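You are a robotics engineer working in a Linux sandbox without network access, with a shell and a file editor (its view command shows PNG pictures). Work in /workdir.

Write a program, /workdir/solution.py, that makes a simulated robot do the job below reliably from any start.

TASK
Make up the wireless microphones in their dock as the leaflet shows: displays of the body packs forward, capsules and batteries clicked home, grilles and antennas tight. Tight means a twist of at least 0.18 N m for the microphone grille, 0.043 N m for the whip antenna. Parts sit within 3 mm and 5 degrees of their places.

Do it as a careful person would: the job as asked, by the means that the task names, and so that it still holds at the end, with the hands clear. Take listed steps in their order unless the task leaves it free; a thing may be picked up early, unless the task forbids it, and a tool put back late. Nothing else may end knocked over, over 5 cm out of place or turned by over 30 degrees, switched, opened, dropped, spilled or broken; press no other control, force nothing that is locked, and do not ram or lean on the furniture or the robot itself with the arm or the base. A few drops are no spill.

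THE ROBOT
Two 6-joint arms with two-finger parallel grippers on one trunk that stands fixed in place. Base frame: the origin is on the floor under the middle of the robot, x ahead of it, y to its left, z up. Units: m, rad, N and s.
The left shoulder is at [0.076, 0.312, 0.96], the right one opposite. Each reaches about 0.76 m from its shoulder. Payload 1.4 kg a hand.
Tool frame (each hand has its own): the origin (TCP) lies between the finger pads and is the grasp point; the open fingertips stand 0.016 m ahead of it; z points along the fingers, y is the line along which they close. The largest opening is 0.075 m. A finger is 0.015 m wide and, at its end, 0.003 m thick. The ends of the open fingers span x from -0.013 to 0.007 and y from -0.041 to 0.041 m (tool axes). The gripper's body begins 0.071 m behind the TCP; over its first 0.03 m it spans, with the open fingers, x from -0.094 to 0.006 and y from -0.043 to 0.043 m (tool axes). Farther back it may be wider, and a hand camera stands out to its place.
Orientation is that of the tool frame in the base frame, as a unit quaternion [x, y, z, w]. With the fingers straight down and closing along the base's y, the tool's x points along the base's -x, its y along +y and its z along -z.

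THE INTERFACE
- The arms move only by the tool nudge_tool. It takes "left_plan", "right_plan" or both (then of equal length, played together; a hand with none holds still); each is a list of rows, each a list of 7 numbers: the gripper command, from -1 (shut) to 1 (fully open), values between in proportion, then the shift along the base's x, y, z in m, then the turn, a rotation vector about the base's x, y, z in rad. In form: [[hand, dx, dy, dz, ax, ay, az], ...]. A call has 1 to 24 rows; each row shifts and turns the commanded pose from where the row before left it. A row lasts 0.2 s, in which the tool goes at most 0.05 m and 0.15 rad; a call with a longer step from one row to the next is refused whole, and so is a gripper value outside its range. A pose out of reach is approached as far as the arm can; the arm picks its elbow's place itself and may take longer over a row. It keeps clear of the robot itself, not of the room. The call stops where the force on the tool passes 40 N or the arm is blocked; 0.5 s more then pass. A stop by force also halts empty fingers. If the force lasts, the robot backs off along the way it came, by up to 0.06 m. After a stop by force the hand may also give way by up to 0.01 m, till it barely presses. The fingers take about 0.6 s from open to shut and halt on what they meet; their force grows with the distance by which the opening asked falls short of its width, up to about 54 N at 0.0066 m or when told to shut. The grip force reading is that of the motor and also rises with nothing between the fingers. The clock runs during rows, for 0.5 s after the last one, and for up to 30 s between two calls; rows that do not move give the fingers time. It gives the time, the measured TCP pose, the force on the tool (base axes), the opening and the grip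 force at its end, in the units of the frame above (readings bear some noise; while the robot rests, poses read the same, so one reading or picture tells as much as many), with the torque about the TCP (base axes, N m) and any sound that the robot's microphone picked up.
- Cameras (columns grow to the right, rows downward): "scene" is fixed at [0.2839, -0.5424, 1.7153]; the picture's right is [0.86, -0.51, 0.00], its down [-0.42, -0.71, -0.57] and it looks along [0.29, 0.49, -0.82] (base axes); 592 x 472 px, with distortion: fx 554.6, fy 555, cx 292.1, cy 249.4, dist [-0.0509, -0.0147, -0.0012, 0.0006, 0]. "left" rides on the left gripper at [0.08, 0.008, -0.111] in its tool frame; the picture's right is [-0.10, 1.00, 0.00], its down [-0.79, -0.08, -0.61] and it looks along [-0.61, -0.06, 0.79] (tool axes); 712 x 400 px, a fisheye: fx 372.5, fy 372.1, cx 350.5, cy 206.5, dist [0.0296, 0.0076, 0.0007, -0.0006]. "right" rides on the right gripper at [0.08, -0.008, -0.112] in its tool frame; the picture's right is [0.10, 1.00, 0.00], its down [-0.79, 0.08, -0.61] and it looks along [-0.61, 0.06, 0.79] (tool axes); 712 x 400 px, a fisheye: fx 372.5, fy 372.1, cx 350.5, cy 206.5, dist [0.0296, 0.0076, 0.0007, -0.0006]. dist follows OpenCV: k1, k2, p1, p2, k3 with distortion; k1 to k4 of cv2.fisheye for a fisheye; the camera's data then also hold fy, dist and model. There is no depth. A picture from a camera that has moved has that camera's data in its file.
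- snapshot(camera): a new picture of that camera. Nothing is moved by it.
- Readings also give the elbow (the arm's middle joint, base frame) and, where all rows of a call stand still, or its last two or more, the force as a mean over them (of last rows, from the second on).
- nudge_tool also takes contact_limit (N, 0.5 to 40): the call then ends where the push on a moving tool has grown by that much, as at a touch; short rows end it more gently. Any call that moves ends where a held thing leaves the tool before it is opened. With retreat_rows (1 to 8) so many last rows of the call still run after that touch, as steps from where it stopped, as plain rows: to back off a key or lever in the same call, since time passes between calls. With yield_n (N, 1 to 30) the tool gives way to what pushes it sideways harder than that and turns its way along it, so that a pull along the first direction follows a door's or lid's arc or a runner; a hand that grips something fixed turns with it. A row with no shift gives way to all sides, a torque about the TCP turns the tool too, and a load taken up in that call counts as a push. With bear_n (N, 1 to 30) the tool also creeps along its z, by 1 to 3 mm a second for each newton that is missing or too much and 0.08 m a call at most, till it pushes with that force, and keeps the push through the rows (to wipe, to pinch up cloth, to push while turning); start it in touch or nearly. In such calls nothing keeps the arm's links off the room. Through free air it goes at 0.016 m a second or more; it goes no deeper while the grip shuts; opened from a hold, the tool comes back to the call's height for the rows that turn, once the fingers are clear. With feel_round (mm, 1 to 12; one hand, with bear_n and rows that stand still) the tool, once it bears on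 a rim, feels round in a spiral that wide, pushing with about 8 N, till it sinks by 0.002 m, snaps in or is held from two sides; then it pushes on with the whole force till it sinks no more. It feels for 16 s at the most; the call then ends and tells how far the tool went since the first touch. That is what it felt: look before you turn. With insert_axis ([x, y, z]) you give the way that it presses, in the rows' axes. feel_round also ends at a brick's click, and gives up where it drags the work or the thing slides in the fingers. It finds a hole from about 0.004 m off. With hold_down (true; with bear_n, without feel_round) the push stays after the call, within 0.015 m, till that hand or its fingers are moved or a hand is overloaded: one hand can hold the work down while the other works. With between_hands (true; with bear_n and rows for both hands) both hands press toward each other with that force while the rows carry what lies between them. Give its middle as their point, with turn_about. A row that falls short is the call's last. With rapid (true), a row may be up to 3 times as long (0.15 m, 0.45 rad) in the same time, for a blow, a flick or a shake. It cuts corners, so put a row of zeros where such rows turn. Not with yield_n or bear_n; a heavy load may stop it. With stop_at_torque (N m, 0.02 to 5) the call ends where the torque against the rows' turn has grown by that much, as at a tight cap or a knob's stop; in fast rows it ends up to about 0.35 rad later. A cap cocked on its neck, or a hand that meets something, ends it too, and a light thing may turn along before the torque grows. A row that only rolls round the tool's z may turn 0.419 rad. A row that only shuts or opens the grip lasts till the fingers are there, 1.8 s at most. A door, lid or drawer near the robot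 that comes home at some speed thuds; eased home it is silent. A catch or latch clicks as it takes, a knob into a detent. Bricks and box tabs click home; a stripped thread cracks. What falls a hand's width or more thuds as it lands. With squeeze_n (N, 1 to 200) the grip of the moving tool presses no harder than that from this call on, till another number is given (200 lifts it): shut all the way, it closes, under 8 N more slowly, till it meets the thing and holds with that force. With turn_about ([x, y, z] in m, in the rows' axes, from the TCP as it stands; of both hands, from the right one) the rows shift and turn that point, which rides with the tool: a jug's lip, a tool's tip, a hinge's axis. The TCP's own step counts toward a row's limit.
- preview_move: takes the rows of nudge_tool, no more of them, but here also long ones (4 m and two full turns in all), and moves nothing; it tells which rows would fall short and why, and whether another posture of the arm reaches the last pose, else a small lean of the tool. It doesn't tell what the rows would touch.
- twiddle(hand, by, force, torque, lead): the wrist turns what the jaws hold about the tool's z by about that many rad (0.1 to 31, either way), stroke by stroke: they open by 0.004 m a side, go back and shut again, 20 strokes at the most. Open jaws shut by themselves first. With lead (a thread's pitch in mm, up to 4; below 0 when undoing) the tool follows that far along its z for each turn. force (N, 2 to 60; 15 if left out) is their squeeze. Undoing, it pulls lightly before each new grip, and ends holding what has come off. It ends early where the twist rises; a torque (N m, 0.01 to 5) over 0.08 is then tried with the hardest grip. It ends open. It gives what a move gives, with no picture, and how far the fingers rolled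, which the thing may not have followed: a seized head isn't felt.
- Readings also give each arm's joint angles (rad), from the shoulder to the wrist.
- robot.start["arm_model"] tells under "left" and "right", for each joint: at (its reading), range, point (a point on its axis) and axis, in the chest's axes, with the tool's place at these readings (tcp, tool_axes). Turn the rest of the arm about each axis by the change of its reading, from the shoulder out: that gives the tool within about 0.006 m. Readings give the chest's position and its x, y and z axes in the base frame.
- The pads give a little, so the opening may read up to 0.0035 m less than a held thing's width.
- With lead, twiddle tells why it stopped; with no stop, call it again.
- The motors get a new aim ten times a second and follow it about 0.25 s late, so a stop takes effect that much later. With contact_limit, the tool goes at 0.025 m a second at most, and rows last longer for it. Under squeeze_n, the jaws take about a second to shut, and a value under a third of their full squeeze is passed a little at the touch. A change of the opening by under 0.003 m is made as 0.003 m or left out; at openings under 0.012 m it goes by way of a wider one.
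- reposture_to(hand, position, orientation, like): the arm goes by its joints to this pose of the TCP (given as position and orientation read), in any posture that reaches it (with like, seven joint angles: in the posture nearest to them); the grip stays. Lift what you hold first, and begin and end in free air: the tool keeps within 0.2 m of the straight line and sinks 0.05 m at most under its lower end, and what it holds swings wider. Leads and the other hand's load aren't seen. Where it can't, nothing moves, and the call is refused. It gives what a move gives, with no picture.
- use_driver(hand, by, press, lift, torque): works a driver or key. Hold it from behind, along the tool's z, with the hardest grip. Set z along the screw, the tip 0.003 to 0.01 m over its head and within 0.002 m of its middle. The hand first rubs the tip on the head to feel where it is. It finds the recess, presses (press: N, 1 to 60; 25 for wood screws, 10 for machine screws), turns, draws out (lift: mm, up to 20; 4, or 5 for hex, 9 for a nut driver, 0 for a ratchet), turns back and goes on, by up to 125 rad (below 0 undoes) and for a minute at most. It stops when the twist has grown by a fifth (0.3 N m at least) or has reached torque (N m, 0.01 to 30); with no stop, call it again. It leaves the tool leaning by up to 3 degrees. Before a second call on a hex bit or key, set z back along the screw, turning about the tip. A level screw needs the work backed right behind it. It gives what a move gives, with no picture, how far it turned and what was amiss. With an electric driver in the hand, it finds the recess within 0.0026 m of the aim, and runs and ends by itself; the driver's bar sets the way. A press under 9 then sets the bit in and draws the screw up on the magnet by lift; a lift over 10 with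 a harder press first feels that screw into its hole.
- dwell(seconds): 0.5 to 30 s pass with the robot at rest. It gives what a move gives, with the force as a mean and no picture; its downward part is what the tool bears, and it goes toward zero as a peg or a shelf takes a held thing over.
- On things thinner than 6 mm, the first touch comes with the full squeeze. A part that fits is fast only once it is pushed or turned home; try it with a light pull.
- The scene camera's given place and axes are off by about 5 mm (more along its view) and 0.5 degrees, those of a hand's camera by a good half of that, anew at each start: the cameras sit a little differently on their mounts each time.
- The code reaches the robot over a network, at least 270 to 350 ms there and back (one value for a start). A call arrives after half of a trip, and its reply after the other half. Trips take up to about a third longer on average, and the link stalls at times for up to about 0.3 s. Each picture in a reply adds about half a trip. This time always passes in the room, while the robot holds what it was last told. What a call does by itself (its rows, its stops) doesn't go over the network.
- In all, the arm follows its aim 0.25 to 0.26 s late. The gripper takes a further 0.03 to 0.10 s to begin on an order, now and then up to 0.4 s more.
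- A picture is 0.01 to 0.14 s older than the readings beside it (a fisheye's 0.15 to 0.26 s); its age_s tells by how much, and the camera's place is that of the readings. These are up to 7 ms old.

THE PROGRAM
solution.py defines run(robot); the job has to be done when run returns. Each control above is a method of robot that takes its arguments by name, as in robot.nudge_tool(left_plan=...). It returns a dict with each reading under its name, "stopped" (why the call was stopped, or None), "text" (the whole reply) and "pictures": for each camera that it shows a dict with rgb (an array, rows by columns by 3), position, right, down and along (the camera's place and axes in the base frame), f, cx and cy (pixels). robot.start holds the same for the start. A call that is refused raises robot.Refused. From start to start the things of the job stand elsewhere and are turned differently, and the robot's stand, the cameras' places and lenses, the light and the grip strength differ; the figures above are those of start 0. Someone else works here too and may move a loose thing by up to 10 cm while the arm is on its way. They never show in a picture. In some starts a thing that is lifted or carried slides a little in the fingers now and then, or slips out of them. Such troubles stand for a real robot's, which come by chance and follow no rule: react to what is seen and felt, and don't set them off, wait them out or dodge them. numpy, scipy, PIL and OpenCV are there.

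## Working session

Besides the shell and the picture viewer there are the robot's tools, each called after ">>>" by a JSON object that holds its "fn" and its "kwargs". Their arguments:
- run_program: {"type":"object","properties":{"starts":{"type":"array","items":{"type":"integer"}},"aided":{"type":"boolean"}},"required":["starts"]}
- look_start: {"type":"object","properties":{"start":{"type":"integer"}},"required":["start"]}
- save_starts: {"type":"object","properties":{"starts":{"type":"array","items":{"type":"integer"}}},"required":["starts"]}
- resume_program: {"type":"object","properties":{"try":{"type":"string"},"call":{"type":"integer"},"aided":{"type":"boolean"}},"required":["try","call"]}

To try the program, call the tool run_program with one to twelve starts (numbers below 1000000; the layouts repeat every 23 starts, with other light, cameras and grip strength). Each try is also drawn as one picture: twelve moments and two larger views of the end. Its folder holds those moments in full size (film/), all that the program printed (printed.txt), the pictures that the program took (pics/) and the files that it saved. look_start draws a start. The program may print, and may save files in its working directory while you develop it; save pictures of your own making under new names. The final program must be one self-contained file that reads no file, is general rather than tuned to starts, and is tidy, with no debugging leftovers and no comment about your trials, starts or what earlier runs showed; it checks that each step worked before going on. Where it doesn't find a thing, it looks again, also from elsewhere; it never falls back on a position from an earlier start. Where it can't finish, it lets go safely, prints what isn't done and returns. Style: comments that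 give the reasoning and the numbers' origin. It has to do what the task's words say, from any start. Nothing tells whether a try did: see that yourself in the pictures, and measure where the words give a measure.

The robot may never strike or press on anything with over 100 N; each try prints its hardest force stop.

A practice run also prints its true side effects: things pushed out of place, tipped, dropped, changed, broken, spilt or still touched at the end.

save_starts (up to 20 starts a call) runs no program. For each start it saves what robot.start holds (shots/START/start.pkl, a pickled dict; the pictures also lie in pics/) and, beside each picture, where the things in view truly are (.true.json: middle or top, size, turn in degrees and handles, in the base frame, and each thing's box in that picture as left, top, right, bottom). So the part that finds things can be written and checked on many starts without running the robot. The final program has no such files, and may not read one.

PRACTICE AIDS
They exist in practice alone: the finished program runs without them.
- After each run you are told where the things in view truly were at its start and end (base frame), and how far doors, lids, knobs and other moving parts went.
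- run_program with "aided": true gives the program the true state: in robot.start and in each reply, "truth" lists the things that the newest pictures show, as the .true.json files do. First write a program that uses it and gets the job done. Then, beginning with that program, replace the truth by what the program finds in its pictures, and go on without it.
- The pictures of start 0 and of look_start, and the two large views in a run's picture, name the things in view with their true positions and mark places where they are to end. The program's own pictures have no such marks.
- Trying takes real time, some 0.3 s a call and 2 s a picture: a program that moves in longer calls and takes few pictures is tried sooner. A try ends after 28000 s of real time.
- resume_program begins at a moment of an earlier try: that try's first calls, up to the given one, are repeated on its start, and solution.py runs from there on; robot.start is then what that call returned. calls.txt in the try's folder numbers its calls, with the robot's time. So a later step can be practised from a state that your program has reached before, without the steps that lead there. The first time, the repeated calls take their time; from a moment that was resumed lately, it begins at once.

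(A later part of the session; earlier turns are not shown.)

```bash
cd /workdir && cat > dev/t52.py <<'E'
import pickle,numpy as np,collections,itertools
R=pickle.load(open('/tmp/feat0.pkl','rb'))+pickle.load(open('/tmp/feat1.pkl','rb'))
print(len(R), 'pad true',np.percentile([r['ptrue'] for r in R],[50,90,100]))
for nm in sorted({r['key'][3] for r in R}):
    a=np.array([r['now'][:3] for r in R if r['key'][3]==nm and r['key'][2] and r['case']=='null']); print(nm,np.percentile(a,[5,50,95],axis=0).T.round(2).tolist())
def old(r):
    if not r['trials']: return None
    t=max(r['trials'],key=lambda t:(t[1]+t[2])*np.sqrt(t[0])); l,s,o=r['now'][:3]
    return t if t[0]>=8 and t[1]>=.45 and t[1]+t[2]>=s+o+.25 else None
def new(base,thr,pw,amin,padmax=6):
    def f(r):
        ts=[t for t in r['trials'] if t[4]<padmax]
        if not ts: return None
        m=lambda t:t[0]**pw*(t[1]+t[2]-base)
        t=max(ts,key=m)
        return t if t[1]>=amin and m(t)>max(m(r['now']),0)+thr else None
    return f
def ev(f,show=False):
    c=collections.Counter()
    for r in R:
        t=f(r); e0=r['now'][3]; own='own' if r['key'][2] else 'wit'
        if e0<3:
            if t and t[3]>e0+2.5:
                c['false']+=1; c['bigfalse']+=t[3]>8
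                if show: print('F',r['key'],r['case'],np.round(r['now'],2),np.round(t,2))
        elif e0>4:
            k='missed' if not t else 'found' if t[3]<4 else 'better' if t[3]<e0 else 'worse'; c[own+' '+k]+=1
            if show>1 and k in('missed','worse') and own=='own': print(k,r['key'],np.round(r['now'],2),np.round(min(r['trials'],key=lambda t:t[3]),2) if r['trials'] else '', np.round(t,2) if t else '')
    return dict(sorted(c.items()))
if __name__=='__main__':
    print('old',ev(old,1))
    for base,thr,amin in itertools.product((.6,.8,1.0),(1.2,1.6,2.0,2.5),(.5,)): print(base,thr,amin,ev(new(base,thr,.5,amin)))
E
python3 dev/t52.py
```

```text
2779 pad true [-5.9049096   2.69109054  6.75971908]
antenna [[47.3, 88.8, 108.08], [0.85, 0.91, 0.96], [0.62, 0.77, 0.81]]
battery [[79.07, 124.73, 160.93], [0.78, 0.86, 0.95], [0.72, 0.78, 0.86]]
beige pack [[195.62, 261.69, 338.98], [0.52, 0.73, 0.88], [0.65, 0.77, 0.82]]
black pack [[172.32, 216.74, 295.59], [0.62, 0.92, 0.96], [0.62, 0.78, 0.84]]
blue ring [[48.22, 87.32, 118.48], [0.66, 0.8, 0.91], [0.65, 0.73, 0.79]]
capsule [[39.58, 58.63, 85.71], [0.59, 0.88, 0.95], [0.53, 0.69, 0.78]]
grille [[72.25, 93.1, 123.95], [0.64, 0.76, 0.84], [0.63, 0.7, 0.74]]
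handle [[73.07, 107.83, 152.97], [0.7, 0.84, 0.92], [0.53, 0.65, 0.74]]
red ring [[43.72, 95.49, 120.7], [0.66, 0.8, 0.9], [0.64, 0.75, 0.81]]
F ('146', 49, True, 'red ring') null [4.32e+01 8.10e-01 6.90e-01 2.00e-02 1.45e+00] [27.8   0.99  0.8   4.21  2.14  4.11]
F ('155', 78, True, 'capsule') null [ 5.80e+01  5.90e-01  6.60e-01  2.00e-02 -5.85e+00] [70.47  0.71  0.8   6.56 -4.16  3.76]
F ('156', 21, True, 'handle') null [ 42.38   0.77   0.38   0.15 -16.71] [ 46.12   0.87   0.54  14.63 -16.71  10.49]
F ('157', 199, True, 'black pack') null [200.15   0.62   0.69   0.28 -10.08] [181.84   0.86   0.7    3.01 -10.73   2.49]
F ('155', 71, True, 'capsule') null [58.    0.57  0.67  0.15 -5.08] [76.4   0.68  0.81  6.8  -4.22  2.76]
F ('155', 77, True, 'capsule') null [ 5.80e+01  5.90e-01  6.80e-01  2.00e-02 -5.58e+00] [82.94  0.74  0.79  6.31 -4.08  2.7 ]
old {'bigfalse': np.int64(1), 'false': 6, 'own better': 133, 'own found': 394, 'own missed': 65, 'own worse': 10, 'wit better': 9, 'wit found': 42, 'wit missed': 277, 'wit worse': 2}
0.6 1.2 0.5 {'bigfalse': np.int64(13), 'false': 32, 'own better': 140, 'own found': 420, 'own missed': 26, 'own worse': 16, 'wit better': 10, 'wit found': 42, 'wit missed': 277, 'wit worse': 1}
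0.6 1.6 0.5 {'bigfalse': np.int64(4), 'false': 16, 'own better': 137, 'own found': 418, 'own missed': 33, 'own worse': 14, 'wit better': 10, 'wit found': 42, 'wit missed': 277, 'wit worse': 1}
0.6 2.0 0.5 {'bigfalse': np.int64(0), 'false': 8, 'own better': 135, 'own found': 413, 'own missed': 44, 'own worse': 10, 'wit better': 10, 'wit found': 42, 'wit missed': 277, 'wit worse': 1}
0.6 2.5 0.5 {'bigfalse': np.int64(0), 'false': 6, 'own better': 131, 'own found': 410, 'own missed': 53, 'own worse': 8, 'wit better': 10, 'wit found': 42, 'wit missed': 277, 'wit worse': 1}
0.8 1.2 0.5 {'bigfalse': np.int64(13), 'false': 31, 'own better': 137, 'own found': 424, 'own missed': 28, 'own worse': 13, 'wit better': 10, 'wit found': 41, 'wit missed': 277, 'wit worse': 2}
0.8 1.6 0.5 {'bigfalse': np.int64(3), 'false': 14, 'own better': 135, 'own found': 421, 'own missed': 35, 'own worse': 11, 'wit better': 10, 'wit found': 41, 'wit missed': 277, 'wit worse': 2}
0.8 2.0 0.5 {'bigfalse': np.int64(0), 'false': 6, 'own better': 134, 'own found': 416, 'own missed': 43, 'own worse': 9, 'wit better': 10, 'wit found': 41, 'wit missed': 277, 'wit worse': 2}
0.8 2.5 0.5 {'bigfalse': np.int64(0), 'false': 3, 'own better': 128, 'own found': 412, 'own missed': 54, 'own worse': 8, 'wit better': 9, 'wit found': 41, 'wit missed': 278, 'wit worse': 2}
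1.0 1.2 0.5 {'bigfalse': np.int64(12), 'false': 30, 'own better': 129, 'own found': 428, 'own missed': 32, 'own worse': 13, 'wit better': 9, 'wit found': 41, 'wit missed': 278, 'wit worse': 2}
1.0 1.6 0.5 {'bigfalse': np.int64(6), 'false': 15, 'own better': 127, 'own found': 424, 'own missed': 42, 'own worse': 9, 'wit better': 9, 'wit found': 40, 'wit missed': 279, 'wit worse': 2}
1.0 2.0 0.5 {'bigfalse': np.int64(1), 'false': 7, 'own better': 126, 'own found': 417, 'own missed': 51, 'own worse': 8, 'wit better': 8, 'wit found': 40, 'wit missed': 280, 'wit worse': 2}
1.0 2.5 0.5 {'bigfalse': np.int64(0), 'false': 2, 'own better': 111, 'own found': 407, 'own missed': 78, 'own worse': 6, 'wit better': 8, 'wit found': 38, 'wit missed': 283, 'wit worse': 1}
```

```bash
cd /workdir && cat > /tmp/x.py <<'E'
import sys; sys.path.insert(0,'dev')
from t52 import *
np.set_printoptions(suppress=True,linewidth=200)
f=new(.8,2.2,.5,.5,8); print(ev(f,2))
b=[(r['key'],round(r['now'][3],1),round(t[3],1),round(min(x[3] for x in r['trials']),1)) for r in R for t in [f(r)] if t and r['now'][3]>4 and t[3]>4]
print(collections.Counter(k[0][3] for k in b)); print(np.percentile([k[2] for k in b],[25,50,75,90]))
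E
python3 /tmp/x.py | tail -n +11 | cut -c1-190
```

```text
missed ('138', 206, True, 'battery') [146.29   0.68   0.7   17.94  -5.19] [140.03   0.72   0.75  10.47  -4.42   6.59] 
missed ('138', 216, True, 'antenna') [37.32  0.67  0.49 10.81  6.47] [43.96  0.85  0.59  2.87  2.98  8.73] 
missed ('146', 40, True, 'handle') [ 72.46   0.8    0.59  10.83 -11.61] [ 73.03   0.83   0.68   4.44 -15.1    5.42] 
missed ('146', 42, True, 'handle') [ 74.54   0.74   0.65  11.36 -10.51] [ 72.97   0.83   0.64   3.3  -13.94   4.43] 
missed ('146', 51, True, 'red ring') [35.02  0.88  0.63 12.18 -1.26]  
missed ('146', 106, True, 'grille') [ 94.85   0.42   0.2   16.71 -10.63] [ 95.18   0.4    0.42  14.01 -13.51   2.89] 
worse ('146', 174, True, 'beige pack') [198.9    0.4    0.35  11.31  -6.04] [167.46   0.59   0.52   1.57  -7.6   11.28] [223.95   0.62   0.58  15.91  -6.23  10.59]
missed ('148', 21, True, 'handle') [ 74.91   0.76   0.61   4.25 -15.44] [ 82.17   0.82   0.63   1.17 -13.06   3.55] 
worse ('148', 36, True, 'handle') [104.11   0.4    0.41  25.2   -3.01] [ 95.77   0.51   0.58  17.67 -16.28  14.43] [111.73   0.59   0.6   26.24  -6.34   9.93]
missed ('148', 38, True, 'handle') [105.32   0.57   0.54  25.72 -10.67] [103.4    0.58   0.54  18.37 -12.85   7.43] 
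missed ('148', 40, True, 'handle') [100.23   0.63   0.6   23.69 -10.84] [ 98.31   0.62   0.55  14.45 -11.65   8.56] 
missed ('148', 42, True, 'handle') [117.07   0.45   0.58  13.56 -12.16] [104.92   0.56   0.56  12.48 -12.59   1.8 ] 
worse ('148', 44, True, 'handle') [101.49   0.4    0.4   27.4    2.82] [102.01   0.52   0.56  19.4  -14.    16.92] [110.98   0.52   0.59  31.81  -5.45   8.09]
worse ('148', 46, True, 'handle') [120.27   0.47   0.52   9.7  -12.69] [128.8    0.48   0.59  11.61  -8.9   17.79] [ 90.07   0.7    0.59  21.14 -10.76   9.89]
worse ('148', 87, True, 'capsule') [40.08  0.32  0.28  4.95 -5.1 ] [45.57  0.42  0.52  3.65 -4.02  4.09] [36.88  0.85  0.59  7.32 -1.58  4.67]
worse ('148', 252, True, 'antenna') [72.4   0.61  0.59  5.66 -2.68] [91.8   0.87  0.78  4.62 -6.28  5.57] [90.    0.93  0.79  5.86 -1.9   5.43]
missed ('148', 254, True, 'antenna') [95.6   0.97  0.75  4.47 -2.19]  
missed ('153', 91, True, 'capsule') [71.36  0.78  0.71  4.3  -4.1 ] [64.87  0.87  0.7   1.35 -3.83  2.66] 
missed ('153', 153, True, 'black pack') [182.66   0.64   0.56  14.36 -10.48] [167.6    0.67   0.57   7.16 -10.13  14.1 ] 
missed ('153', 155, True, 'black pack') [106.91   0.74   0.5   26.16 -10.66] [186.89   0.61   0.47   6.73 -10.6   29.1 ] 
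F ('155', 74, True, 'capsule') null [59.    0.58  0.67  0.02 -5.45] [78.47  0.66  0.79  6.75 -4.16  3.61]
F ('155', 76, True, 'capsule') null [58.    0.57  0.68  0.02 -5.63] [70.    0.74  0.75  2.6  -5.1   1.14]
F ('155', 78, True, 'capsule') null [58.    0.59  0.66  0.02 -5.85] [70.47  0.71  0.8   6.56 -4.16  3.76]
missed ('155', 78, True, 'capsule') [64.    0.61  0.63  5.12 -3.02] [58.    0.53  0.66  2.24 -5.4   7.07] 
missed ('155', 80, True, 'capsule') [83.11  0.48  0.62  7.57 -4.89] [62.    0.66  0.67  3.33 -4.11  9.66] 
missed ('155', 151, True, 'beige pack') [294.21   0.27   0.49  22.96 -10.48] [312.99   0.42   0.72   1.53 -10.55  21.96] 
missed ('156', 165, True, 'antenna') [69.2   0.86  0.72  6.24 -2.43]  
missed ('156', 167, True, 'antenna') [67.2   0.88  0.67  5.27 -2.43]  
missed ('157', 30, True, 'handle') [96.75  0.74  0.61 13.13 -9.4 ] [97.66  0.68  0.63  9.96 -9.8   1.7 ] 
F ('157', 199, True, 'black pack') null [200.15   0.62   0.69   0.28 -10.08] [181.43   0.86   0.71   3.26 -10.73   2.71]
missed ('158', 20, True, 'handle') [ 84.09   0.68   0.58  22.03 -15.37] [ 85.28   0.78   0.63  22.8  -13.34   6.49] 
missed ('158', 53, True, 'blue ring') [121.5    0.58   0.62   6.22   0.4 ] [108.5    0.65   0.71   0.48   4.17   6.36] 
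missed ('158', 72, True, 'capsule') [35.    0.69  0.64 15.13 -3.  ] [48.07  0.81  0.62  0.88 -6.58 15.22] 
missed ('158', 150, True, 'beige pack') [315.19   0.31   0.5   10.22 -10.51] [314.8    0.42   0.66   0.13 -10.28   8.59] 
missed ('159', 21, True, 'handle') [106.11   0.82   0.58   7.4  -14.41] [108.75   0.86   0.65   4.78 -15.05   7.66] 
missed ('159', 25, True, 'handle') [104.52   0.82   0.63   6.74 -16.69] [110.35   0.79   0.63   6.91 -15.43   6.42] 
worse ('159', 216, True, 'antenna') [69.4   0.61  0.6  16.22 -0.13] [102.     0.88   0.75   5.88  -4.67  12.35] [101.6    0.92   0.76  20.98  -4.28  11.71]
missed ('138', 23, True, 'handle') [114.38   0.81   0.67   6.3  -13.82] [113.59   0.85   0.71   2.   -14.8    1.2 ] 
missed ('138', 248, True, 'battery') [80.05  0.72  0.72  4.71  0.69] [87.35  0.87  0.76  0.28 -2.18  0.77] 
missed ('146', 210, True, 'antenna') [108.     0.95   0.78   4.57  -4.95]  
missed ('147', 89, True, 'capsule') [69.    0.55  0.69  4.21 -0.89] [91.52  0.61  0.75  5.14 -0.38  2.35] 
missed ('147', 97, True, 'capsule') [67.    0.66  0.63  4.36 -1.12] [79.65  0.51  0.68  6.12 -4.4   6.09] 
missed ('147', 106, True, 'capsule') [70.84  0.76  0.76 11.21  0.25] [78.5   0.54  0.68  7.53 -5.    7.07] 
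missed ('147', 178, True, 'antenna') [94.    0.89  0.73  5.13 -5.45]  
missed ('148', 35, True, 'handle') [144.86   0.74   0.67  10.84 -13.32] [134.52   0.77   0.64   2.13 -14.69   6.48] 
missed ('148', 249, True, 'antenna') [65.6   0.95  0.82  4.93 -2.54]  
missed ('153', 42, True, 'red ring') [72.2   0.77  0.74  4.74  5.13] [79.1   0.83  0.8   0.15  4.27  4.55] 
missed ('154', 36, True, 'handle') [ 68.46   0.69   0.6   10.3  -15.19] [ 74.78   0.84   0.59   3.03 -14.18   4.15] 
missed ('154', 38, True, 'handle') [ 73.92   0.73   0.57  11.74 -11.79] [ 73.69   0.89   0.62   3.53 -14.92  12.18] 
missed ('155', 69, True, 'capsule') [67.39  0.68  0.69  7.59 -6.  ] [63.    0.48  0.72  2.49 -4.89  5.23] 
F ('155', 71, True, 'capsule') null [58.    0.57  0.67  0.15 -5.08] [76.4   0.68  0.81  6.8  -4.22  2.76]
missed ('155', 71, True, 'capsule') [74.    0.65  0.72  5.11 -5.22] [68.    0.46  0.6   2.56 -4.66  5.91] 
missed ('155', 75, True, 'capsule') [64.    0.62  0.65  5.33 -4.1 ] [61.    0.52  0.61  1.23 -5.75  5.42] 
F ('155', 77, True, 'capsule') null [58.    0.59  0.68  0.02 -5.58] [82.94  0.74  0.79  6.31 -4.08  2.7 ]
missed ('157', 160, True, 'capsule') [39.8   0.69  0.64 11.    3.16] [44.62  0.86  0.7   1.08 -4.82  9.26] 
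missed ('157', 190, True, 'black pack') [186.46   0.74   0.61   6.17 -10.67] [187.52   0.73   0.65   0.13 -10.79   5.3 ] 
missed ('159', 143, True, 'capsule') [77.    0.64  0.68  6.39 -5.14] [64.71  0.78  0.74  1.96 -5.    7.71] 
missed ('160', 34, True, 'red ring') [122.04   0.59   0.74   5.57   2.31] [115.64   0.76   0.77   0.35   5.32   5.38] 
worse ('160', 218, True, 'antenna') [51.88  0.65  0.57  9.81 -5.12] [71.25  0.86  0.76  5.05 -5.72  8.93] [67.95  0.86  0.78 30.49 -5.   11.37]
missed ('160', 228, True, 'battery') [139.05   0.83   0.82   4.99  -0.85] [136.57   0.85   0.78   1.99   0.83   2.42] 
{'bigfalse': np.int64(0), 'false': 6, 'own better': 134, 'own found': 414, 'own missed': 46, 'own worse': 8, 'wit better': 9, 'wit found': 41, 'wit missed': 278, 'wit worse': 2}
Counter({'antenna': 61, 'handle': 48, 'battery': 16, 'capsule': 15, 'blue ring': 4, 'beige pack': 3, 'grille': 3, 'black pack': 2, 'red ring': 1})
[ 4.8   6.2   8.3  10.18]
```

```bash
cd /workdir && export OPENBLAS_NUM_THREADS=1 PYTHONPATH=$PYTHONPATH:dev && sed -n 149,156p src/b_shapes.py; sed -n 160,200p runs/056_start155/dbg.txt | cut -c1-150 | grep -v press; python3 dev/ovs.py 056_start155 4 3 290,150,420,290 69 71 77 78; cp view/a.png view/b.png; python3 dev/ovs.py 056_start147 4 3 290,150,420,290 72 87 89 106; python3 -c "
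import cv2,numpy as np; cv2.imwrite('view/a.png',np.vstack([cv2.imread('view/b.png'),cv2.imread('view/a.png')]))"
```

```text
BLUE_RING = Shape('blue ring', [tube(17.7, 0, 11.8, (68, 118, 200)), spot(13.5, 11.8, (58, 85, 95), trust=0.5, vague=True)])
RINGS = (RED_RING, BLUE_RING)
CAPSULE = Shape('capsule', [lathe([(9.6, 0), (10.3, 0.7), (10.3, 7.8)], (50, 53, 49)),
                            lathe([(10.2, 7.8), (10.2, 24.3), (8.9, 26)], GOLD), spot(8.4, 26, (125, 130, 110), trust=0.5, vague=True)])
GRILLE = Shape('grille', [lathe([(17.5, 13), (20.6, 17), (23, 23), (23.6, 31), (23.1, 39), (21, 46), (15.3, 52), (4, 56)],
                                (62, 65, 69), rounding=(7, 16)), tube(17.3, 0, 13, (82, 102, 87), trust=0.3, vague=True)])
ANTENNA = Shape('antenna', [lathe([(6.55, 8), (6.55, 35), (2.7, 44)], BLACK, tapered=True),
                            tube(2, 44, 84, BLACK, vague=True), tube(2.8, 84, 90, BLACK, vague=True),
   retrace capsule 0.67 -> 0.51 (-0.09) [  -1.3    0.4  -10.6    9.4 -335.    -0.8]
   look 73 [287] left 0.3s  
   retrace capsule 0.61 -> 0.61 (0.14) [  1.1   0.6   5.5   1.1 173.8  -5.7]
   hop [0. 0.] lined up [  0.4  -0.5   9.2  11.6 -12.9   0. ] capsul(610 104 934 y-139 t1)
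   set in [ 0.8  0.  -3.2 22.6 -6.2  1.3] capsul(611 105 923 y-139 t2)
   creep 0.0 to go 3.2 [-0.9 -0.2 -0.1 12.3 -9.4 -1.2] capsul(610 104 922 y-139 t1)
   look 74 [299] left 0.2s  
   retrace capsule 0.62 -> 0.65 (0.22) [ -0.1  -1.7  12.8  25.7 285.6  20. ]
   look 75 [304] left 0.2s poor:red ring 17/0.59, capsule 62/0.60 
   retrace capsule 0.60 -> 0.55 (0.03) [  -2.6    0.1   -5.9    0.9 -263.5   -1.2]
   hop [1.1 0. ] lined up [ 1.5 -1.2  6.2 -1.  -4.3  1.7] capsul(611 104 933 y-139 t0)
   set in [ 1.2 -0.4 -1.8  7.2  7.1  3.9] capsul(611 104 924 y-139 t1)
   look 76 [311] left 0.3s poor:red ring 24/0.56 
   retrace capsule 0.62 -> 0.64 (0.08) [  1.7   0.4   4.7  -1.8 176.2  -3.5]
   look 77 [313] left 0.1s  
   retrace capsule 0.61 -> 0.64 (0.14) [  3.8  -1.2   5.1  41.6 260.6  33.3]
   hop [-0.5  1. ] lined up [0.5 0.3 6.2 5.  2.7 4.6] capsul(610 105 932 y-139 t1)
   set in [ 1.5  2.5 -3.4 25.2  0.5 10.6] capsul(612 107 923 y-139 t2)
   creep 0.0 to go 8.5 [  2.    1.2  -0.2  11.2 -21.5   4.7] capsul(614 106 928 y-139 t1)
   look 78 [320] left 0.3s  
   retrace capsule 0.63 -> 0.70 (0.19) [  1.8  -0.3   6.7  14.8 220.2  13.3]
   look 79 [323] left 0.1s  
   retrace capsule 0.65 -> 0.76 (0.21) [  3.1  -1.3   6.   47.4 250.6  33.3]
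   look 80 [334] left 0.2s poor:capsule 66/0.56 
   retrace capsule 0.56 -> 0.77 (0.26) [ -5.6  -0.6   6.  -28.5 -96.2 -41.9]
   caught (np.float64(0.0023973837142209436), np.float64(-0.002060627813527449), np.float64(0.19768442045966517)) capsul(608 105 925 y-139 t3) handle(
   creep 0.0 to go -0.0 [ -0.9  -0.9   0.  -12.5  -8.1  -0.2] capsul(608 105 936 y-139 t2)
```

View /workdir/view/a.png

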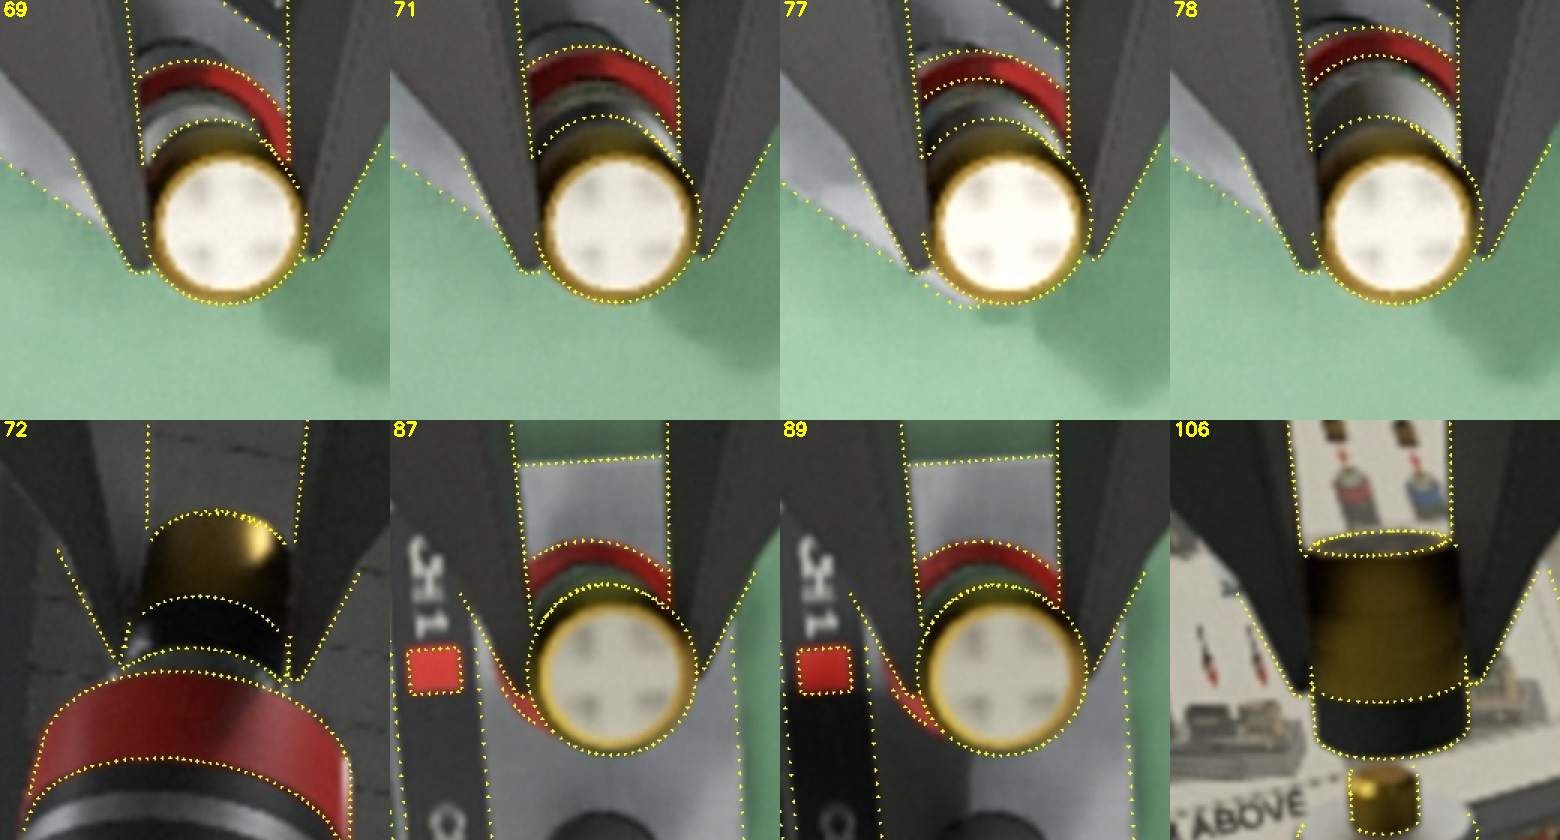

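```bash
cd /workdir && sed -n 140,159p runs/056_start155/dbg.txt | cut -c1-150;  sed -n 186,215p runs/056_start155/dbg.txt | cut -c1-150; for d in runs/056_*; do echo $d hops $(grep -c " hop " $d/dbg.txt) $(awk '/^== /{n=$2" "$3} / hop /{c[n]++} END{for(k in c) if(c[k]>1) printf "%s:%d, ",k,c[k]}' $d/dbg.txt); done
```

```text
CHECKPOINT 249
== CH1 capsule  t=354
  legs [('left', -45, 2, 0.7, 2.8)]
   look 65 [255] left 0.8s  
   look 66 [259] left 0.5s  
   look 67 [267] left 0.2s  
   retrace capsule 0.67 -> 0.80 (0.17) [ -3.1  -0.5   3.3   0.1 -63.5   3.6]
   look 68 [270] left 0.1s  
   retrace capsule 0.70 -> 0.62 (-0.07) [  -3.     1.7   -4.5  -20.4 -211.3  -30.7]
   look 69 [271] left 0.1s  
   retrace capsule 0.70 -> 0.72 (-0.09) [ 6.5  0.7 -7.8 -6.7 91.7 -3.7]
   look 70 [273] left 0.1s  
   retrace capsule 0.62 -> 0.62 (0.08) [  6.1  -0.8   2.8  40.4 302.9  26.9]
   hop [0. 0.] lined up [ 0.  -0.2  2.9 -1.3  7.3  2.4] capsul(608 104 934 y-139 t2)
   set in [-0.1 -0.6 -5.1  6.1 16.6  3.1] capsul(609 104 926 y-139 t2)
   creep 0.0 to go -0.9 [ 0.4  0.8 -0.   6.   2.3  1.6] capsul(609 104 923 y-139 t2)
   look 71 [278] left 0.3s  
   retrace capsule 0.72 -> 0.64 (0.07) [  5.   -1.1   5.   41.3 295.9  37.3]
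   seen [  0.3   0.4   5.3 -13.1 -23.7   2.8] capsul(609 105 927 y-139 t2) handle(609 105 834 y-108 t0)
   look 72 [280] left 0.2s  
   creep 0.0 to go -0.0 [ -0.9  -0.9   0.  -12.5  -8.1  -0.2] capsul(608 105 936 y-139 t2)
   press 0.0 [ 0.2  0.3 10.2] [ 5.4 -3.9 -0.3] 
   press 0.0 [0.4 0.6 6.3] [ 4.  -3.8 -0.1] 
   press 0.0 [0.1 0.6 2.1] [ 4.5 -3.3 -0.9] 
   press 0.0 [ 0.   0.7 -1. ] [ 3.7 -3.8  0.8] 
   press 0.0 [ 0.4 -0.3 -1.2] [ 1.4 -0.1  0.7] 
   press 2.0 [ 0.2 -1.1 -6.7] [ 1.6 -1.4  2.7] 
   press 2.0 [ 1.4  0.6 -6.5] [ 2.3 -2.8  4.1] 
   press 4.0 [-0.8 -0.3 -8.3] [-2.   1.8  4.5] 
   press 4.0 [ 0.1 -0.3 -9. ] [ 0.1 -1.   4.6] 
   press 6.0 [-0.4 -0.9 -9.9] [ 0.8 -2.   8.1] 
   press 8.0 [ -0.1  -1.  -10.8] [-1.1 -1.8 10.1] 
   press 10.0 [ -0.9  -1.1 -11.8] [-4.   2.7 10.9] 
   press 12.0 [ -1.7  -1.1 -13. ] [ 0.5 -0.9 11.1] 
   press 14.0 [ -1.5  -1.7 -13.7] [ 0.2 -1.6 16.8] 
   press 16.0 [ -2.3  -1.3 -14.6] [-2.3  0.6 18.3] 
   press 18.0 [ -2.   -1.5 -15.6] [-3.8  1.4 19.9] 
   press 20.0 [ -2.6  -1.4 -17.7] [-3.8  0.8 21.9] 
   press 20.0 [ -2.8  -1.1 -18.5] [-1.5 -0.1 23.1] 
   press 22.0 [ -3.   -1.2 -19.1] [-0.6 -1.4 24.4] 
   press 24.0 [ -3.5  -1.  -22. ] [-0.8 -1.6 26.6] 
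   press 24.0 [ -3.5  -1.1 -23.9] [-1.  -1.4 26.7] 
   press 24.0 [ -3.4  -1.  -24.9] [-3.7  1.6 25.3] 
   press 26.0 [ -3.5  -0.9 -26.1] [-0.9 -1.7 29.8] 
   press 28.0 [ -3.5  -1.1 -27.1] [-0.5 -2.1 31.3] 
   weight capsule [0.3]
   look 81 [369] left 0.2s  
   press with left tilt 45 cost 1.1
   look 82 [373] left 0.1s poor:handle 12/0.59 
   look 83 [378] right 0.1s  
runs/056_start138 hops 17 CH4 battery:2, CH3 black:2, CH4 antenna:2,
runs/056_start146 hops 15 CH4 antenna:3,
runs/056_start147 hops 16 CH4 battery:2, CH1 capsule:2,
runs/056_start148 hops 21 CH4 battery:5, CH3 battery:2, CH3 antenna:3,
runs/056_start153 hops 15 CH2 grille:2,
runs/056_start154 hops 12 CH2 grille:2,
runs/056_start155 hops 17 CH1 capsule:4,
runs/056_start156 hops 19 CH4 battery:2, CH3 battery:4, CH4 antenna:2,
runs/056_start157 hops 17 CH1 capsule:4, CH3 black:2,
runs/056_start158 hops 15 CH4 beige:2,
runs/056_start159 hops 21 CH4 battery:2, CH3 battery:2, CH1 capsule:6,
runs/056_start160 hops 21 CH2 grille:2, CH4 antenna:4, CH3 antenna:2, CH2 blue:2, CH4 beige:2,
```

```bash
cd /workdir && export OPENBLAS_NUM_THREADS=1 PYTHONPATH=$PYTHONPATH:dev && grep -n "holder" runs/056_start154/dbg.txt | cut -c1-170 | head -30; sed -n 372,440p runs/056_start154/dbg.txt | cut -c1-170; cat src/e_world.py
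```

```text
8:   look 6 [20] left 0.6s poor:leaflet 21/0.42 +holder
11:   look 8 [30] right 2.2s poor:holder 32/0.53 +capsule
32:   look 26 [97] left 0.8s poor:holder 42/0.57 
33:   look 27 [100] left 0.9s poor:holder 32/0.19 
34:   look 28 [105] left 0.7s poor:holder 35/0.41 
78:   look 46 [178] right 1.2s poor:holder 18/0.59 
100:   look 53 [206] left 0.4s poor:holder 62/0.37 
101:   look 54 [209] left 0.4s poor:holder 54/0.51 
105:   look 55 [213] left 0.4s poor:holder 56/0.54 
116:   look 58 [231] right 0.8s poor:holder 15/0.36 
117:   look 59 [234] right 0.6s poor:holder 13/0.09 
118:   look 60 [241] right 0.9s poor:holder 15/0.36 
119:   look 61 [244] right 0.6s poor:holder 42/0.27 
122:   look 63 [248] right 0.6s poor:holder 42/0.12 
125:   look 65 [254] right 0.5s poor:holder 25/0.25 
133:   look 67 [264] right 0.7s poor:holder 42/0.12 
141:   look 69 [274] right 1.3s poor:holder 23/0.46 
143:   look 71 [284] right 1.8s poor:leaflet 68/0.53, battery 65/0.33, holder 24/0.38 
145:   look 72 [287] right 0.5s poor:holder 43/0.31 
147:   look 74 [291] right 0.6s poor:holder 44/0.25 
150:   look 76 [295] right 0.7s poor:holder 43/0.23 
156:   look 78 [306] right 0.8s poor:holder 43/0.12 
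160:   look 79 [310] right 0.7s poor:holder 42/0.29 
205:   look 95 [381] right 0.6s poor:holder 35/0.37 
207:   look 97 [386] right 0.5s poor:holder 35/0.33 
212:   look 99 [392] right 0.8s poor:holder 35/0.33, capsule 70/0.60 
232:   look 104 [428] right 1.0s poor:holder 12/0.50 +antenna
234:   look 105 [431] right 0.7s poor:handle 11/0.40, red ring 12/0.58, holder 44/0.54 ~holder
237:   look 107 [435] right 0.6s poor:handle 11/0.45, holder 43/0.50 
240:   look 109 [439] right 0.6s poor:handle 13/0.38, holder 36/0.54 
   creep -0.1 to go 9.2 [-0.3  0.4  0.  -4.7  2.1 -0.5] black (656 55 805 y79 t1)
   creep 0.0 to go 0.8 [-0.4  0.8  0.  -4.4  2.3  1.7] black (656 55 797 y79 t1)
   look 158 [983] left 1.1s poor:grille 12/0.46, battery 44/0.47 
   look 159 [984] right 0.8s  
   seen [-2.4 -0.1  0.3 -1.9 26.7 -1.4] black (656 55 797 y79 t1) dock(661 24 765 y79 t0)
   weight black pack [0.7]
   look 160 [988] right 0.7s poor:red ring 22/0.49 
   result [0.7 1.7 0.6] true black pack c=[0.656, 0.055, 0.796] z=[0.752, 0.841] yaw 79.0 tilt 0; est-true [ 2.8 -1.4  1. ]
CHECKPOINT 988
== CH4 beige pack  t=1710
  legs [('right', 10, 8, 0.4, 1.6), ('left', 65, 4, 2.1, 1.4)]
   look 161 [996] right 1.3s  
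   look 162 [999] right 1.6s poor:beige pack 273/0.53 
   look 163 [1007] right 1.0s  
   retrace beige pack 0.61 -> 0.61 (0.01) [ 0.6 -0.1 -0.2 -1.4  3.6  2.8]
   look 164 [1010] right 1.1s poor:beige pack 309/0.55 
   retrace beige pack 0.55 -> 0.55 (0.01) [-0.4  0.   0.5 -0.4 -0.4  0.6]
   creep 0.0 to go 27.7 [  4.6  -4.7  -0.1 -18.5 -16.8  -7.5] beige (405 -155 813 y40 t2)
   creep 0.0 to go 23.7 [  6.1  -4.6  -0.1 -17.3 -21.2  -0.8] beige (407 -154 809 y40 t2)
   creep 0.0 to go 19.5 [  6.5  -5.3  -0.1 -20.4 -24.5  -1.4] beige (407 -155 805 y40 t3)
   creep 0.0 to go 17.4 [  6.5  -5.2  -0.1 -23.9 -25.6  -3.4] beige (407 -155 803 y40 t3)
   creep 0.0 to go 17.3 [  6.6  -5.2  -0.1 -23.9 -25.9  -3.4] beige (407 -155 803 y40 t3)
   weight beige pack [0.7]
   look 165 [1020] right 6.1s  -beige pack
CH4 beige pack: the beige pack is gone from its place
   look 166 [1023] scene 1.9s poor:handle 13/0.20, handle 12/0.21, dock 74/0.56, grille 18/0.36 -holder
== CH4 beige pack  t=1774
   look 167 [1024] scene 1.8s poor:handle 13/0.29, handle 12/0.21, dock 73/0.55, battery 8/0.17, grille 18/0.42 
   look 168 [1029] left 1.6s  
   look 169 [1032] left 2.9s  
   look 170 [1035] left 1.7s poor:beige pack 48/0.56 +holder +beige pack +antenna
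   align [59.9 53.3 55.9] [ 0.  -0.   0.1  0.3  0.6  0.1]
   look 171 [1038] left 0.4s poor:leaflet 48/0.56 
   look 172 [1045] right 0.4s  
   look 173 [1048] right 0.8s poor:beige pack 43/0.02 
   look 174 [1051] right 2.1s poor:beige pack 90/0.26 
   look 175 [1054] right 0.3s  
   look 176 [1059] left 0.2s  
   look 177 [1062] left 0.3s  
   look 178 [1067] left 0.3s  
   look 179 [1070] left 0.3s  
   look 180 [1073] left 0.5s  
   look 181 [1080] right 0.2s  
   look 182 [1082] right 0.2s  
   look 183 [1085] right 0.2s  
   look 184 [1092] right 0.5s poor:handle 13/0.60 
   look 185 [1095] right 0.6s poor:beige pack 49/0.33 
   look 186 [1098] right 1.0s poor:beige pack 66/0.27 
   look 187 [1101] right 0.4s  
   look 188 [1108] left 0.4s  
   look 189 [1111] left 0.7s poor:beige pack 70/0.04 
   look 190 [1114] left 0.5s poor:holder 45/0.50 
   look 191 [1117] left 0.4s  
   register 107 of 151, 3 of 3, doubt 13
   align [51.5 43.6 43.6] [ 0.2 -0.1 -0.1 -0.1  0.4  0. ]
   look 192 [1120] left 1.5s poor:holder 133/0.53, beige pack 156/0.36, antenna 68/0.54 
   register 50 of 70, 1 of 1, doubt 12
   register 50 of 70, 1 of 1, doubt 13
   register 51 of 69, 1 of 1, doubt 17
   align [42.2 34.  34.5] [ 0.  0.  0. -0.  0. -0.]
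   look 193 [1129] right 0.7s poor:beige pack 153/0.39 
   look 194 [1136] left 2.4s poor:beige pack 131/0.53, antenna 41/0.55 +antenna ~beige pack
  legs [('right', -53, 10, 0.5, 2.0), ('left', 65, 6, 2.4, 1.3)]
   register 202 of 493, 7 of 17, doubt 12
   align [45.9 37.1 36.8] [ 0.2 -0.1 -0.3 -0.3  1.2  1. ]
   look 195 [1142] right 9.3s poor:battery 35/0.33, antenna 67/0.22, antenna 22/0.41 -holder -beige pack
CH4 beige pack: the beige pack is not where it was thought to be
   look 196 [1145] scene 2.3s poor:handle 13/0.28, handle 13/0.20, dock 73/0.56, battery 8/0.24, grille 18/0.49 
== CH4 beige pack  t=2007


# ----------------------------------------------------------------------------
# How much room a posture leaves, and ways between postures
# ----------------------------------------------------------------------------
FAR = 0.03  # more room than this is not told apart


def nearest(points, thick, bodies):
    """For each set of a stack of points, with their thicknesses, the least distance to some (shape, pose)."""
    distance = np.full(points.shape[:2], FAR)
    for shape, at in bodies:
        middle, half = place(at, shape.centre), np.abs(at[:3, :3]) @ shape.size / 2
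        near = np.abs(points[..., 2] - middle[2]) < half[2] + thick + FAR
        for axis in (0, 1):
            near &= np.abs(points[..., axis] - middle[axis]) < half[axis] + thick + FAR
        if near.any():
            apart = shape.distance(place(inverse(at), points[near])) - thick[np.nonzero(near)[1]]
            distance[near] = np.minimum(distance[near], apart)
    return distance.min(1)


class World(Sight):
    @contextmanager
    def supposing(self, poses):
        """Reckon for a while as if these things had other poses or, for None, were away. Nothing done to things meanwhile lasts."""
        things, states = self.things, [dict(vars(thing)) for thing in self.things]
        self.things = [thing for thing in things if poses.get(thing, True) is not None]
        for thing in set(self.things) & set(poses):
            thing.move_to(poses[thing])
        try:
            yield
        finally:
            self.things = things
            for thing, state in zip(things, states):
                vars(thing).update(state)

    def skin(self, arm, frames, opening, loaded=False):
        """Points of an arm at each posture of a stack, and their thicknesses. With `loaded`, of what it holds too."""
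        opening = np.broadcast_to(opening, len(frames[0]))[:, None, None] / 2 * np.array([0, 1, 0])
        held = [place(inverse(arm.T) @ t.T, t.shape.skin) for t in self.things if loaded and t.rides_on(arm)]
        hand = np.concatenate([FINGER_SKINS[0] - opening, FINGER_SKINS[1] + opening,
                               np.vstack([PALM_SKIN] + held) + 0 * opening], 1)
        centres, radii = arm.balls(frames)
        # Far from the TCP the skin's points lie wider apart and the pose is less sure.
        thick = np.clip(0.06 * np.linalg.norm(hand[0], axis=1) - 0.001, 0, 0.005)
        return np.concatenate([place(frames[-1], hand), centres], 1), np.r_[thick, radii]

    def self_room(self, arm, q, opening, partner, true_skin=None):
        """The least distance between an arm and the rest of the robot; `partner` is the other's posture and opening.

        The robot also keeps clear of itself by its own readings; previews show it to want about 5 mm.
        """
        rooms = []
        for as_read, known in ((False, true_skin), (True, None)):
            points, thick = known or self.skin(arm, arm.frames(q, as_read), opening)
            thick, theirs = thick + as_read * (0.005 + arm.reserve), arm.partner.frames(partner[0], as_read)
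            centres, radii = arm.partner.balls(theirs)
            sparse = np.r_[:len(thick) - len(radii):4, -len(radii):0]
            apart = (cdist(centres, points[:, sparse].reshape(-1, 3)) - radii[:, None]).min(0).reshape(len(q), -1)
            rooms += [(apart - thick[sparse]).min(1), nearest(points, thick, arm.partner.bodies(theirs[-1], partner[1])),
                      nearest(points[:, :-4], thick[:-4], [(TRUNK, np.eye(4))])]  # the upper arm stands on it
        return np.min(rooms, 0)

    def room(self, arm, q, opening, loaded=False, instead=None, low=False, partner=None):
        """The least distance between arm and surroundings at each posture of a stack.

        `instead` maps things to the poses that they will have by then, or to None. With `low`, nearness
        to the table counts less: fingertips that brush it do no harm.
        """
        instead, partner = instead or {}, partner or (arm.partner.q, arm.partner.width)
        points, thick = self.skin(arm, arm.frames(q), opening, loaded)
        poses = [(t.shape, instead.get(t, t.T)) for t in self.things if not t.rides_on(arm)]
        height = (points[..., 2] - TABLE_Z - thick).min(1)
        return np.min([(height - 0.7 * MM) * 3 if low else height, self.self_room(arm, q, opening, partner, (points, thick)),
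                       nearest(points, thick, [body for body in poses if body[1] is not None])], 0)

    def ways_out(self, arm, q):
        """Straight moves of the tool from a posture that don't take it nearer to anything, the roomiest first."""
        T, ways = arm.tool(q), []
        here = self.room(arm, q[None], arm.width, loaded=True)[0]
        back, inward = -T[:3, 2], unit((BASE[arm.side] - T[:3, 3]) * [1, 1, 0])
        for direction in (UP, back, inward, back + UP, inward + UP, np.cross(UP, inward), np.cross(inward, UP)):
            for length in (0.05, 0.1):
                path = arm.line(shift(length * unit(direction)) @ T, T)
                if joint_room(path).min() > 0.02:
                    room = self.room(arm, path, arm.width, loaded=True)
                    if room.min() > min(here - 0.002, 0.01):
                        ways.append((room[-1] + room.min() - 0.03 * length, list(path)))
        return [path for _, path in sorted(ways, key=lambda way: -way[0])]

    def link(self, arm, ends, margin, attempts):
        """Waypoints from one posture to another that keep a margin from everything, or None."""
        at_ends = self.room(arm, ends, arm.width, loaded=True)

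        def clear(a, b):
            path = a + np.linspace(0, 1, int(np.abs(b - a).max() / 0.025) + 2)[:, None] * (b - a)
            # Near its ends a path can't be asked for more room than they have.
            away = np.abs(path[:, None] - ends).max(2)
            wanted = np.minimum(margin, (at_ends - 0.002 + 0.08 * away).min(1))
            return all(np.all(self.room(arm, path[k::4], arm.width, loaded=True) >= wanted[k::4])
                       for k in (2, 0, 1, 3) if len(path) > k)

        def raised(q, lift, scatter):
            """Shoulder back and wrist up: the hand rises and comes nearer."""
            q = q + lift * np.array([0, -1.0, 0.35, 0, 0, 0]) + scatter * self.rng.normal(size=6)
            return np.clip(q, JOINT_LOW + 0.15, JOINT_HIGH - 0.15)

        if clear(*ends):
            return [ends[1]]
        for attempt in range(attempts):
            lift, scatter = (0.12 * (attempt + 1), 0) if attempt < 6 else (self.rng.uniform(0.05, 0.9), 0.008 * attempt)
            for vias in ([raised(ends.mean(0), lift, scatter)], [raised(q, lift, scatter) for q in ends]):
                stops = [ends[0], *vias, ends[1]]
                if all(clear(a, b) for a, b in zip(stops, stops[1:])):
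                    return stops[1:]
        return None

    def route(self, arm, goal):
        """Waypoints in joint space from where the arm is to a goal, or None. Tight ends are left in a straight line."""
        start = arm.goal
        direct = self.link(arm, np.array([start, goal]), 0.025, 6)
        if direct:
            return direct
        outs, ins = ([[q] + path for path in self.ways_out(arm, q)[:2] + [[]]] for q in (start, goal))
        for margin, attempts in ((0.025, 6), (0.02, 30), (0.008, 30)):
            for out, back in product(outs, ins):
                middle = self.link(arm, np.array([out[-1], back[-1]]), margin, attempts)
                if middle:
                    return out[1:] + middle + back[-2::-1]
        return None

    def distances(self):
        """How far each cell of the table is from each thing."""
        return {t: t.shape.distance(place(inverse(t.T), CELLS + 0.008 * UP)) for t in self.things}

    def blind_spot(self):
        """The middle of the widest patch of table that the present search has not accounted for, or None."""
        unknown = ~self.searched & (reach_to(CELLS) < 0.75) & inside(CELLS[self.bare][:, :2], CELLS[..., :2], 0.01)
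        unknown &= np.min(list(self.distances().values()), 0) > 0.015
        width = cv2.distanceTransform(unknown.astype(np.uint8), cv2.DIST_L2, 5)
        spot = CELLS.reshape(-1, 3)[np.argmax(np.minimum(width, 3) - reach_to(CELLS))]
        self.searched |= np.linalg.norm(CELLS - spot, axis=-1) < 0.06
        return spot if unknown.any() else None

    def places(self, thing):
        """Poses in which a thing could be put down: the roomiest spot in each tile of the table, turned all ways."""
        shape, apart = thing.shape, self.distances()
        table = (self.bare | (apart.pop(thing) < 0.015)).astype(np.uint8)
        free = np.min([(cv2.distanceTransform(table, cv2.DIST_L2, 5) - 1) * CELL, *apart.values()], 0)
        worth = np.where((reach_to(CELLS) < 0.62) & (CELLS[..., 0] > 0.24) & (np.abs(CELLS[..., 1]) < 0.6), free, 0)
        rests, poses = RESTS.get(shape, [UPRIGHT]) + TIPPING.get(shape, []) * int(thing.T[2, 2] < -0.3), []
        for _ in range(24):
            spot = CELLS.reshape(-1, 3)[np.argmax(np.minimum(worth, shape.radius + 0.03) - 0.01 * np.abs(CELLS[..., 1]))]
            worth[np.linalg.norm(CELLS - spot, axis=-1) < 0.1] = 0
            for rest in rests:
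                headings = np.arange(0, 1 if shape in ROUND and rest is UPRIGHT else 360, 20) * DEG
                turned = resting(shape, rest, spot, headings)
                column, row = np.rint((place(turned, shape.skin) - CELLS[0, 0]) / CELL).astype(int).T[:2]
                poses += list(turned[free[row, column].min(0) > 0.012])
        return poses

    def viewpoints(self, arm, points, cost, busy=()):
        """Postures from which the arm's camera sees all the points, the cheapest first.

        `cost` rates (azimuth of the camera from the points, its elevation, its distance); `busy` lists
        postures that the other arm is going to take meanwhile.
        """
        azimuth, elevation, distance, aside, roll = (a.ravel() for a in np.meshgrid(
            np.arange(0, 360, 15) * DEG, np.array([5, 20, 35, 50, 65, 80]) * DEG, (0.13, 0.16, 0.2, 0.25, 0.31, 0.4),
            np.array([-25, 0, 25]) * DEG, np.array([-80, -40, 0, 40, 80]) * DEG))
        # The fingers fill the picture's lower half, so the points are put 14 degrees above its middle.
        cameras = (shift(np.mean(points, 0)) @ leaning(azimuth + np.pi, np.pi / 2 - elevation) @ shift(0, 0, -distance)
                   @ rot_z(np.pi / 2 + roll) @ rot_y(aside) @ rot_x(-14 * DEG))
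        q = arm.joints(cameras @ inverse(arm.camera.local))
        total = cost(azimuth, elevation, distance) + strain(q) + 0.5 * np.abs(aside)
        order = np.argsort(total)[:min(np.isfinite(total).sum(), 600)]
        centres, radii = arm.partner.balls()
        others = arm.partner.bodies() + [(t.shape, t.T) for t in self.things]
        batches = [order[k:k + 30] for k in range(0, len(order), 30)]
        # First those from which a strip on either side of the points shows as well.
        for strip, batch in product((0.015, 0), batches):
            for theirs in (arm.partner.q, *busy):
                batch = batch[self.room(arm, q[batch], arm.width, partner=(theirs, WIDEST)) > 0.02] if len(batch) else batch
            for k in batch:
                view, across = View(arm.lens, cameras[k]), strip * unit(np.cross(UP, points[0] - cameras[k, :3, 3]))
                spots = np.vstack([points - across, points, points + across])
                pixels, away = view.project(spots), np.linalg.norm(spots - view.eye, axis=1)
                depth = render(view.eye, unit(spots - view.eye), others + arm.bodies(cameras[k] @ inverse(arm.camera.local)))[0]
                sight = view.eye + np.linspace(0, 1, 30)[:, None, None] * (points - view.eye)
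                if (view.shows(pixels, 25).all() and (depth > away - 0.035).all()
                        and (np.linalg.norm(sight[:, :, None] - centres, axis=-1) > radii).all()):
                    yield q[k]
```

```bash
cd /workdir && export OPENBLAS_NUM_THREADS=1 PYTHONPATH=$PYTHONPATH:dev && sed -n 1,24p runs/056_start154/dbg.txt | cut -c1-150; python3 dev/t34.py 056_start154 holder 6 8 12 26 60 104 105 161 164 170; python3 dev/ovs.py 056_start154 3 0.8 - 2 6 8 9 10 27 104 164 166
```

```text
== the dock  t=0
   look 1 [1] scene 6.0s poor:battery 12/0.55 
   look 2 [6] scene 4.2s  
   register 91 of 130, 3 of 4, doubt 33
   look 3 [11] left 3.2s  +leaflet +dock +grille ~handle ~beige pack ~battery ~red ring ~handle ~capsule ~battery
   look 4 [14] left 1.4s  +capsule
   look 5 [17] left 1.4s poor:battery 24/0.04 +grille +blue ring ~beige pack
   look 6 [20] left 0.6s poor:leaflet 21/0.42 +holder
   register 119 of 174, 6 of 7, doubt 27
   look 7 [27] right 3.1s  -battery -capsule +black pack ~beige pack
   look 8 [30] right 2.2s poor:holder 32/0.53 +capsule
   look 9 [33] right 1.1s  +battery
   look 10 [36] right 0.3s poor:beige pack 9/0.34 
   look 11 [39] right 1.2s poor:battery 10/0.51 
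   look 12 [42] right 2.0s  
   look 13 [47] left 0.7s  
   look 14 [50] left 0.5s  
   look 15 [53] left 0.9s  
   look 16 [56] left 1.1s  
   look 17 [59] left 0.4s  
   look 18 [62] left 0.5s  
   look 19 [69] left 0.4s  
   look 20 [72] left 0.4s  
   look 21 [75] left 0.8s  
6 left [([878, 776, 742], 179)] [([0.434, -0.298, 0.75], -97.0)]
8 right [([873, 774, 742], 179)] [([0.434, -0.298, 0.75], -97.0)]
12 right [([873, 772, 742], 179)] [([0.434, -0.298, 0.75], -97.0)]
26 left [([876, 770, 742], 179)] [([0.434, -0.298, 0.75], -97.0)]
60 right [([884, 781, 742], 178)] [([0.434, -0.298, 0.75], -97.0)]
104 right [([881, 777, 742], 175)] [([0.434, -0.298, 0.75], -97.0)]
105 right [([876, 757, 742], -177)] [([0.434, -0.298, 0.75], -97.0)]
161 right [([870, 744, 742], -177)] [([0.434, -0.298, 0.75], -97.0)]
164 right [([870, 744, 742], -177)] [([0.411, -0.158, 0.75], -88.0)]
170 left [([410, -158, 742], -88)] [([0.411, -0.157, 0.75], -88.0)]Traceback (most recent call last):
  File "/workdir/dev/ovs.py", line 9, in <module>
    cv2.imwrite('view/a.png',np.vstack([np.hstack(ims[i:i+cols]) for i in range(0,len(ims),cols)]))
                                        ~~~~~~~~~^^^^^^^^^^^^^^^
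    return _nx.concatenate(arrs, 1, dtype=dtype, casting=casting)
           ~~~~~~~~~~~~~~~^^^^^^^^^^^^^^^^^^^^^^^^^^^^^^^^^^^^^^^
ValueError: all the input array dimensions except for the concatenation axis must match exactly, but along dimension 0, the array at index 0 has size 378 and the array at index 1 has size 320
```

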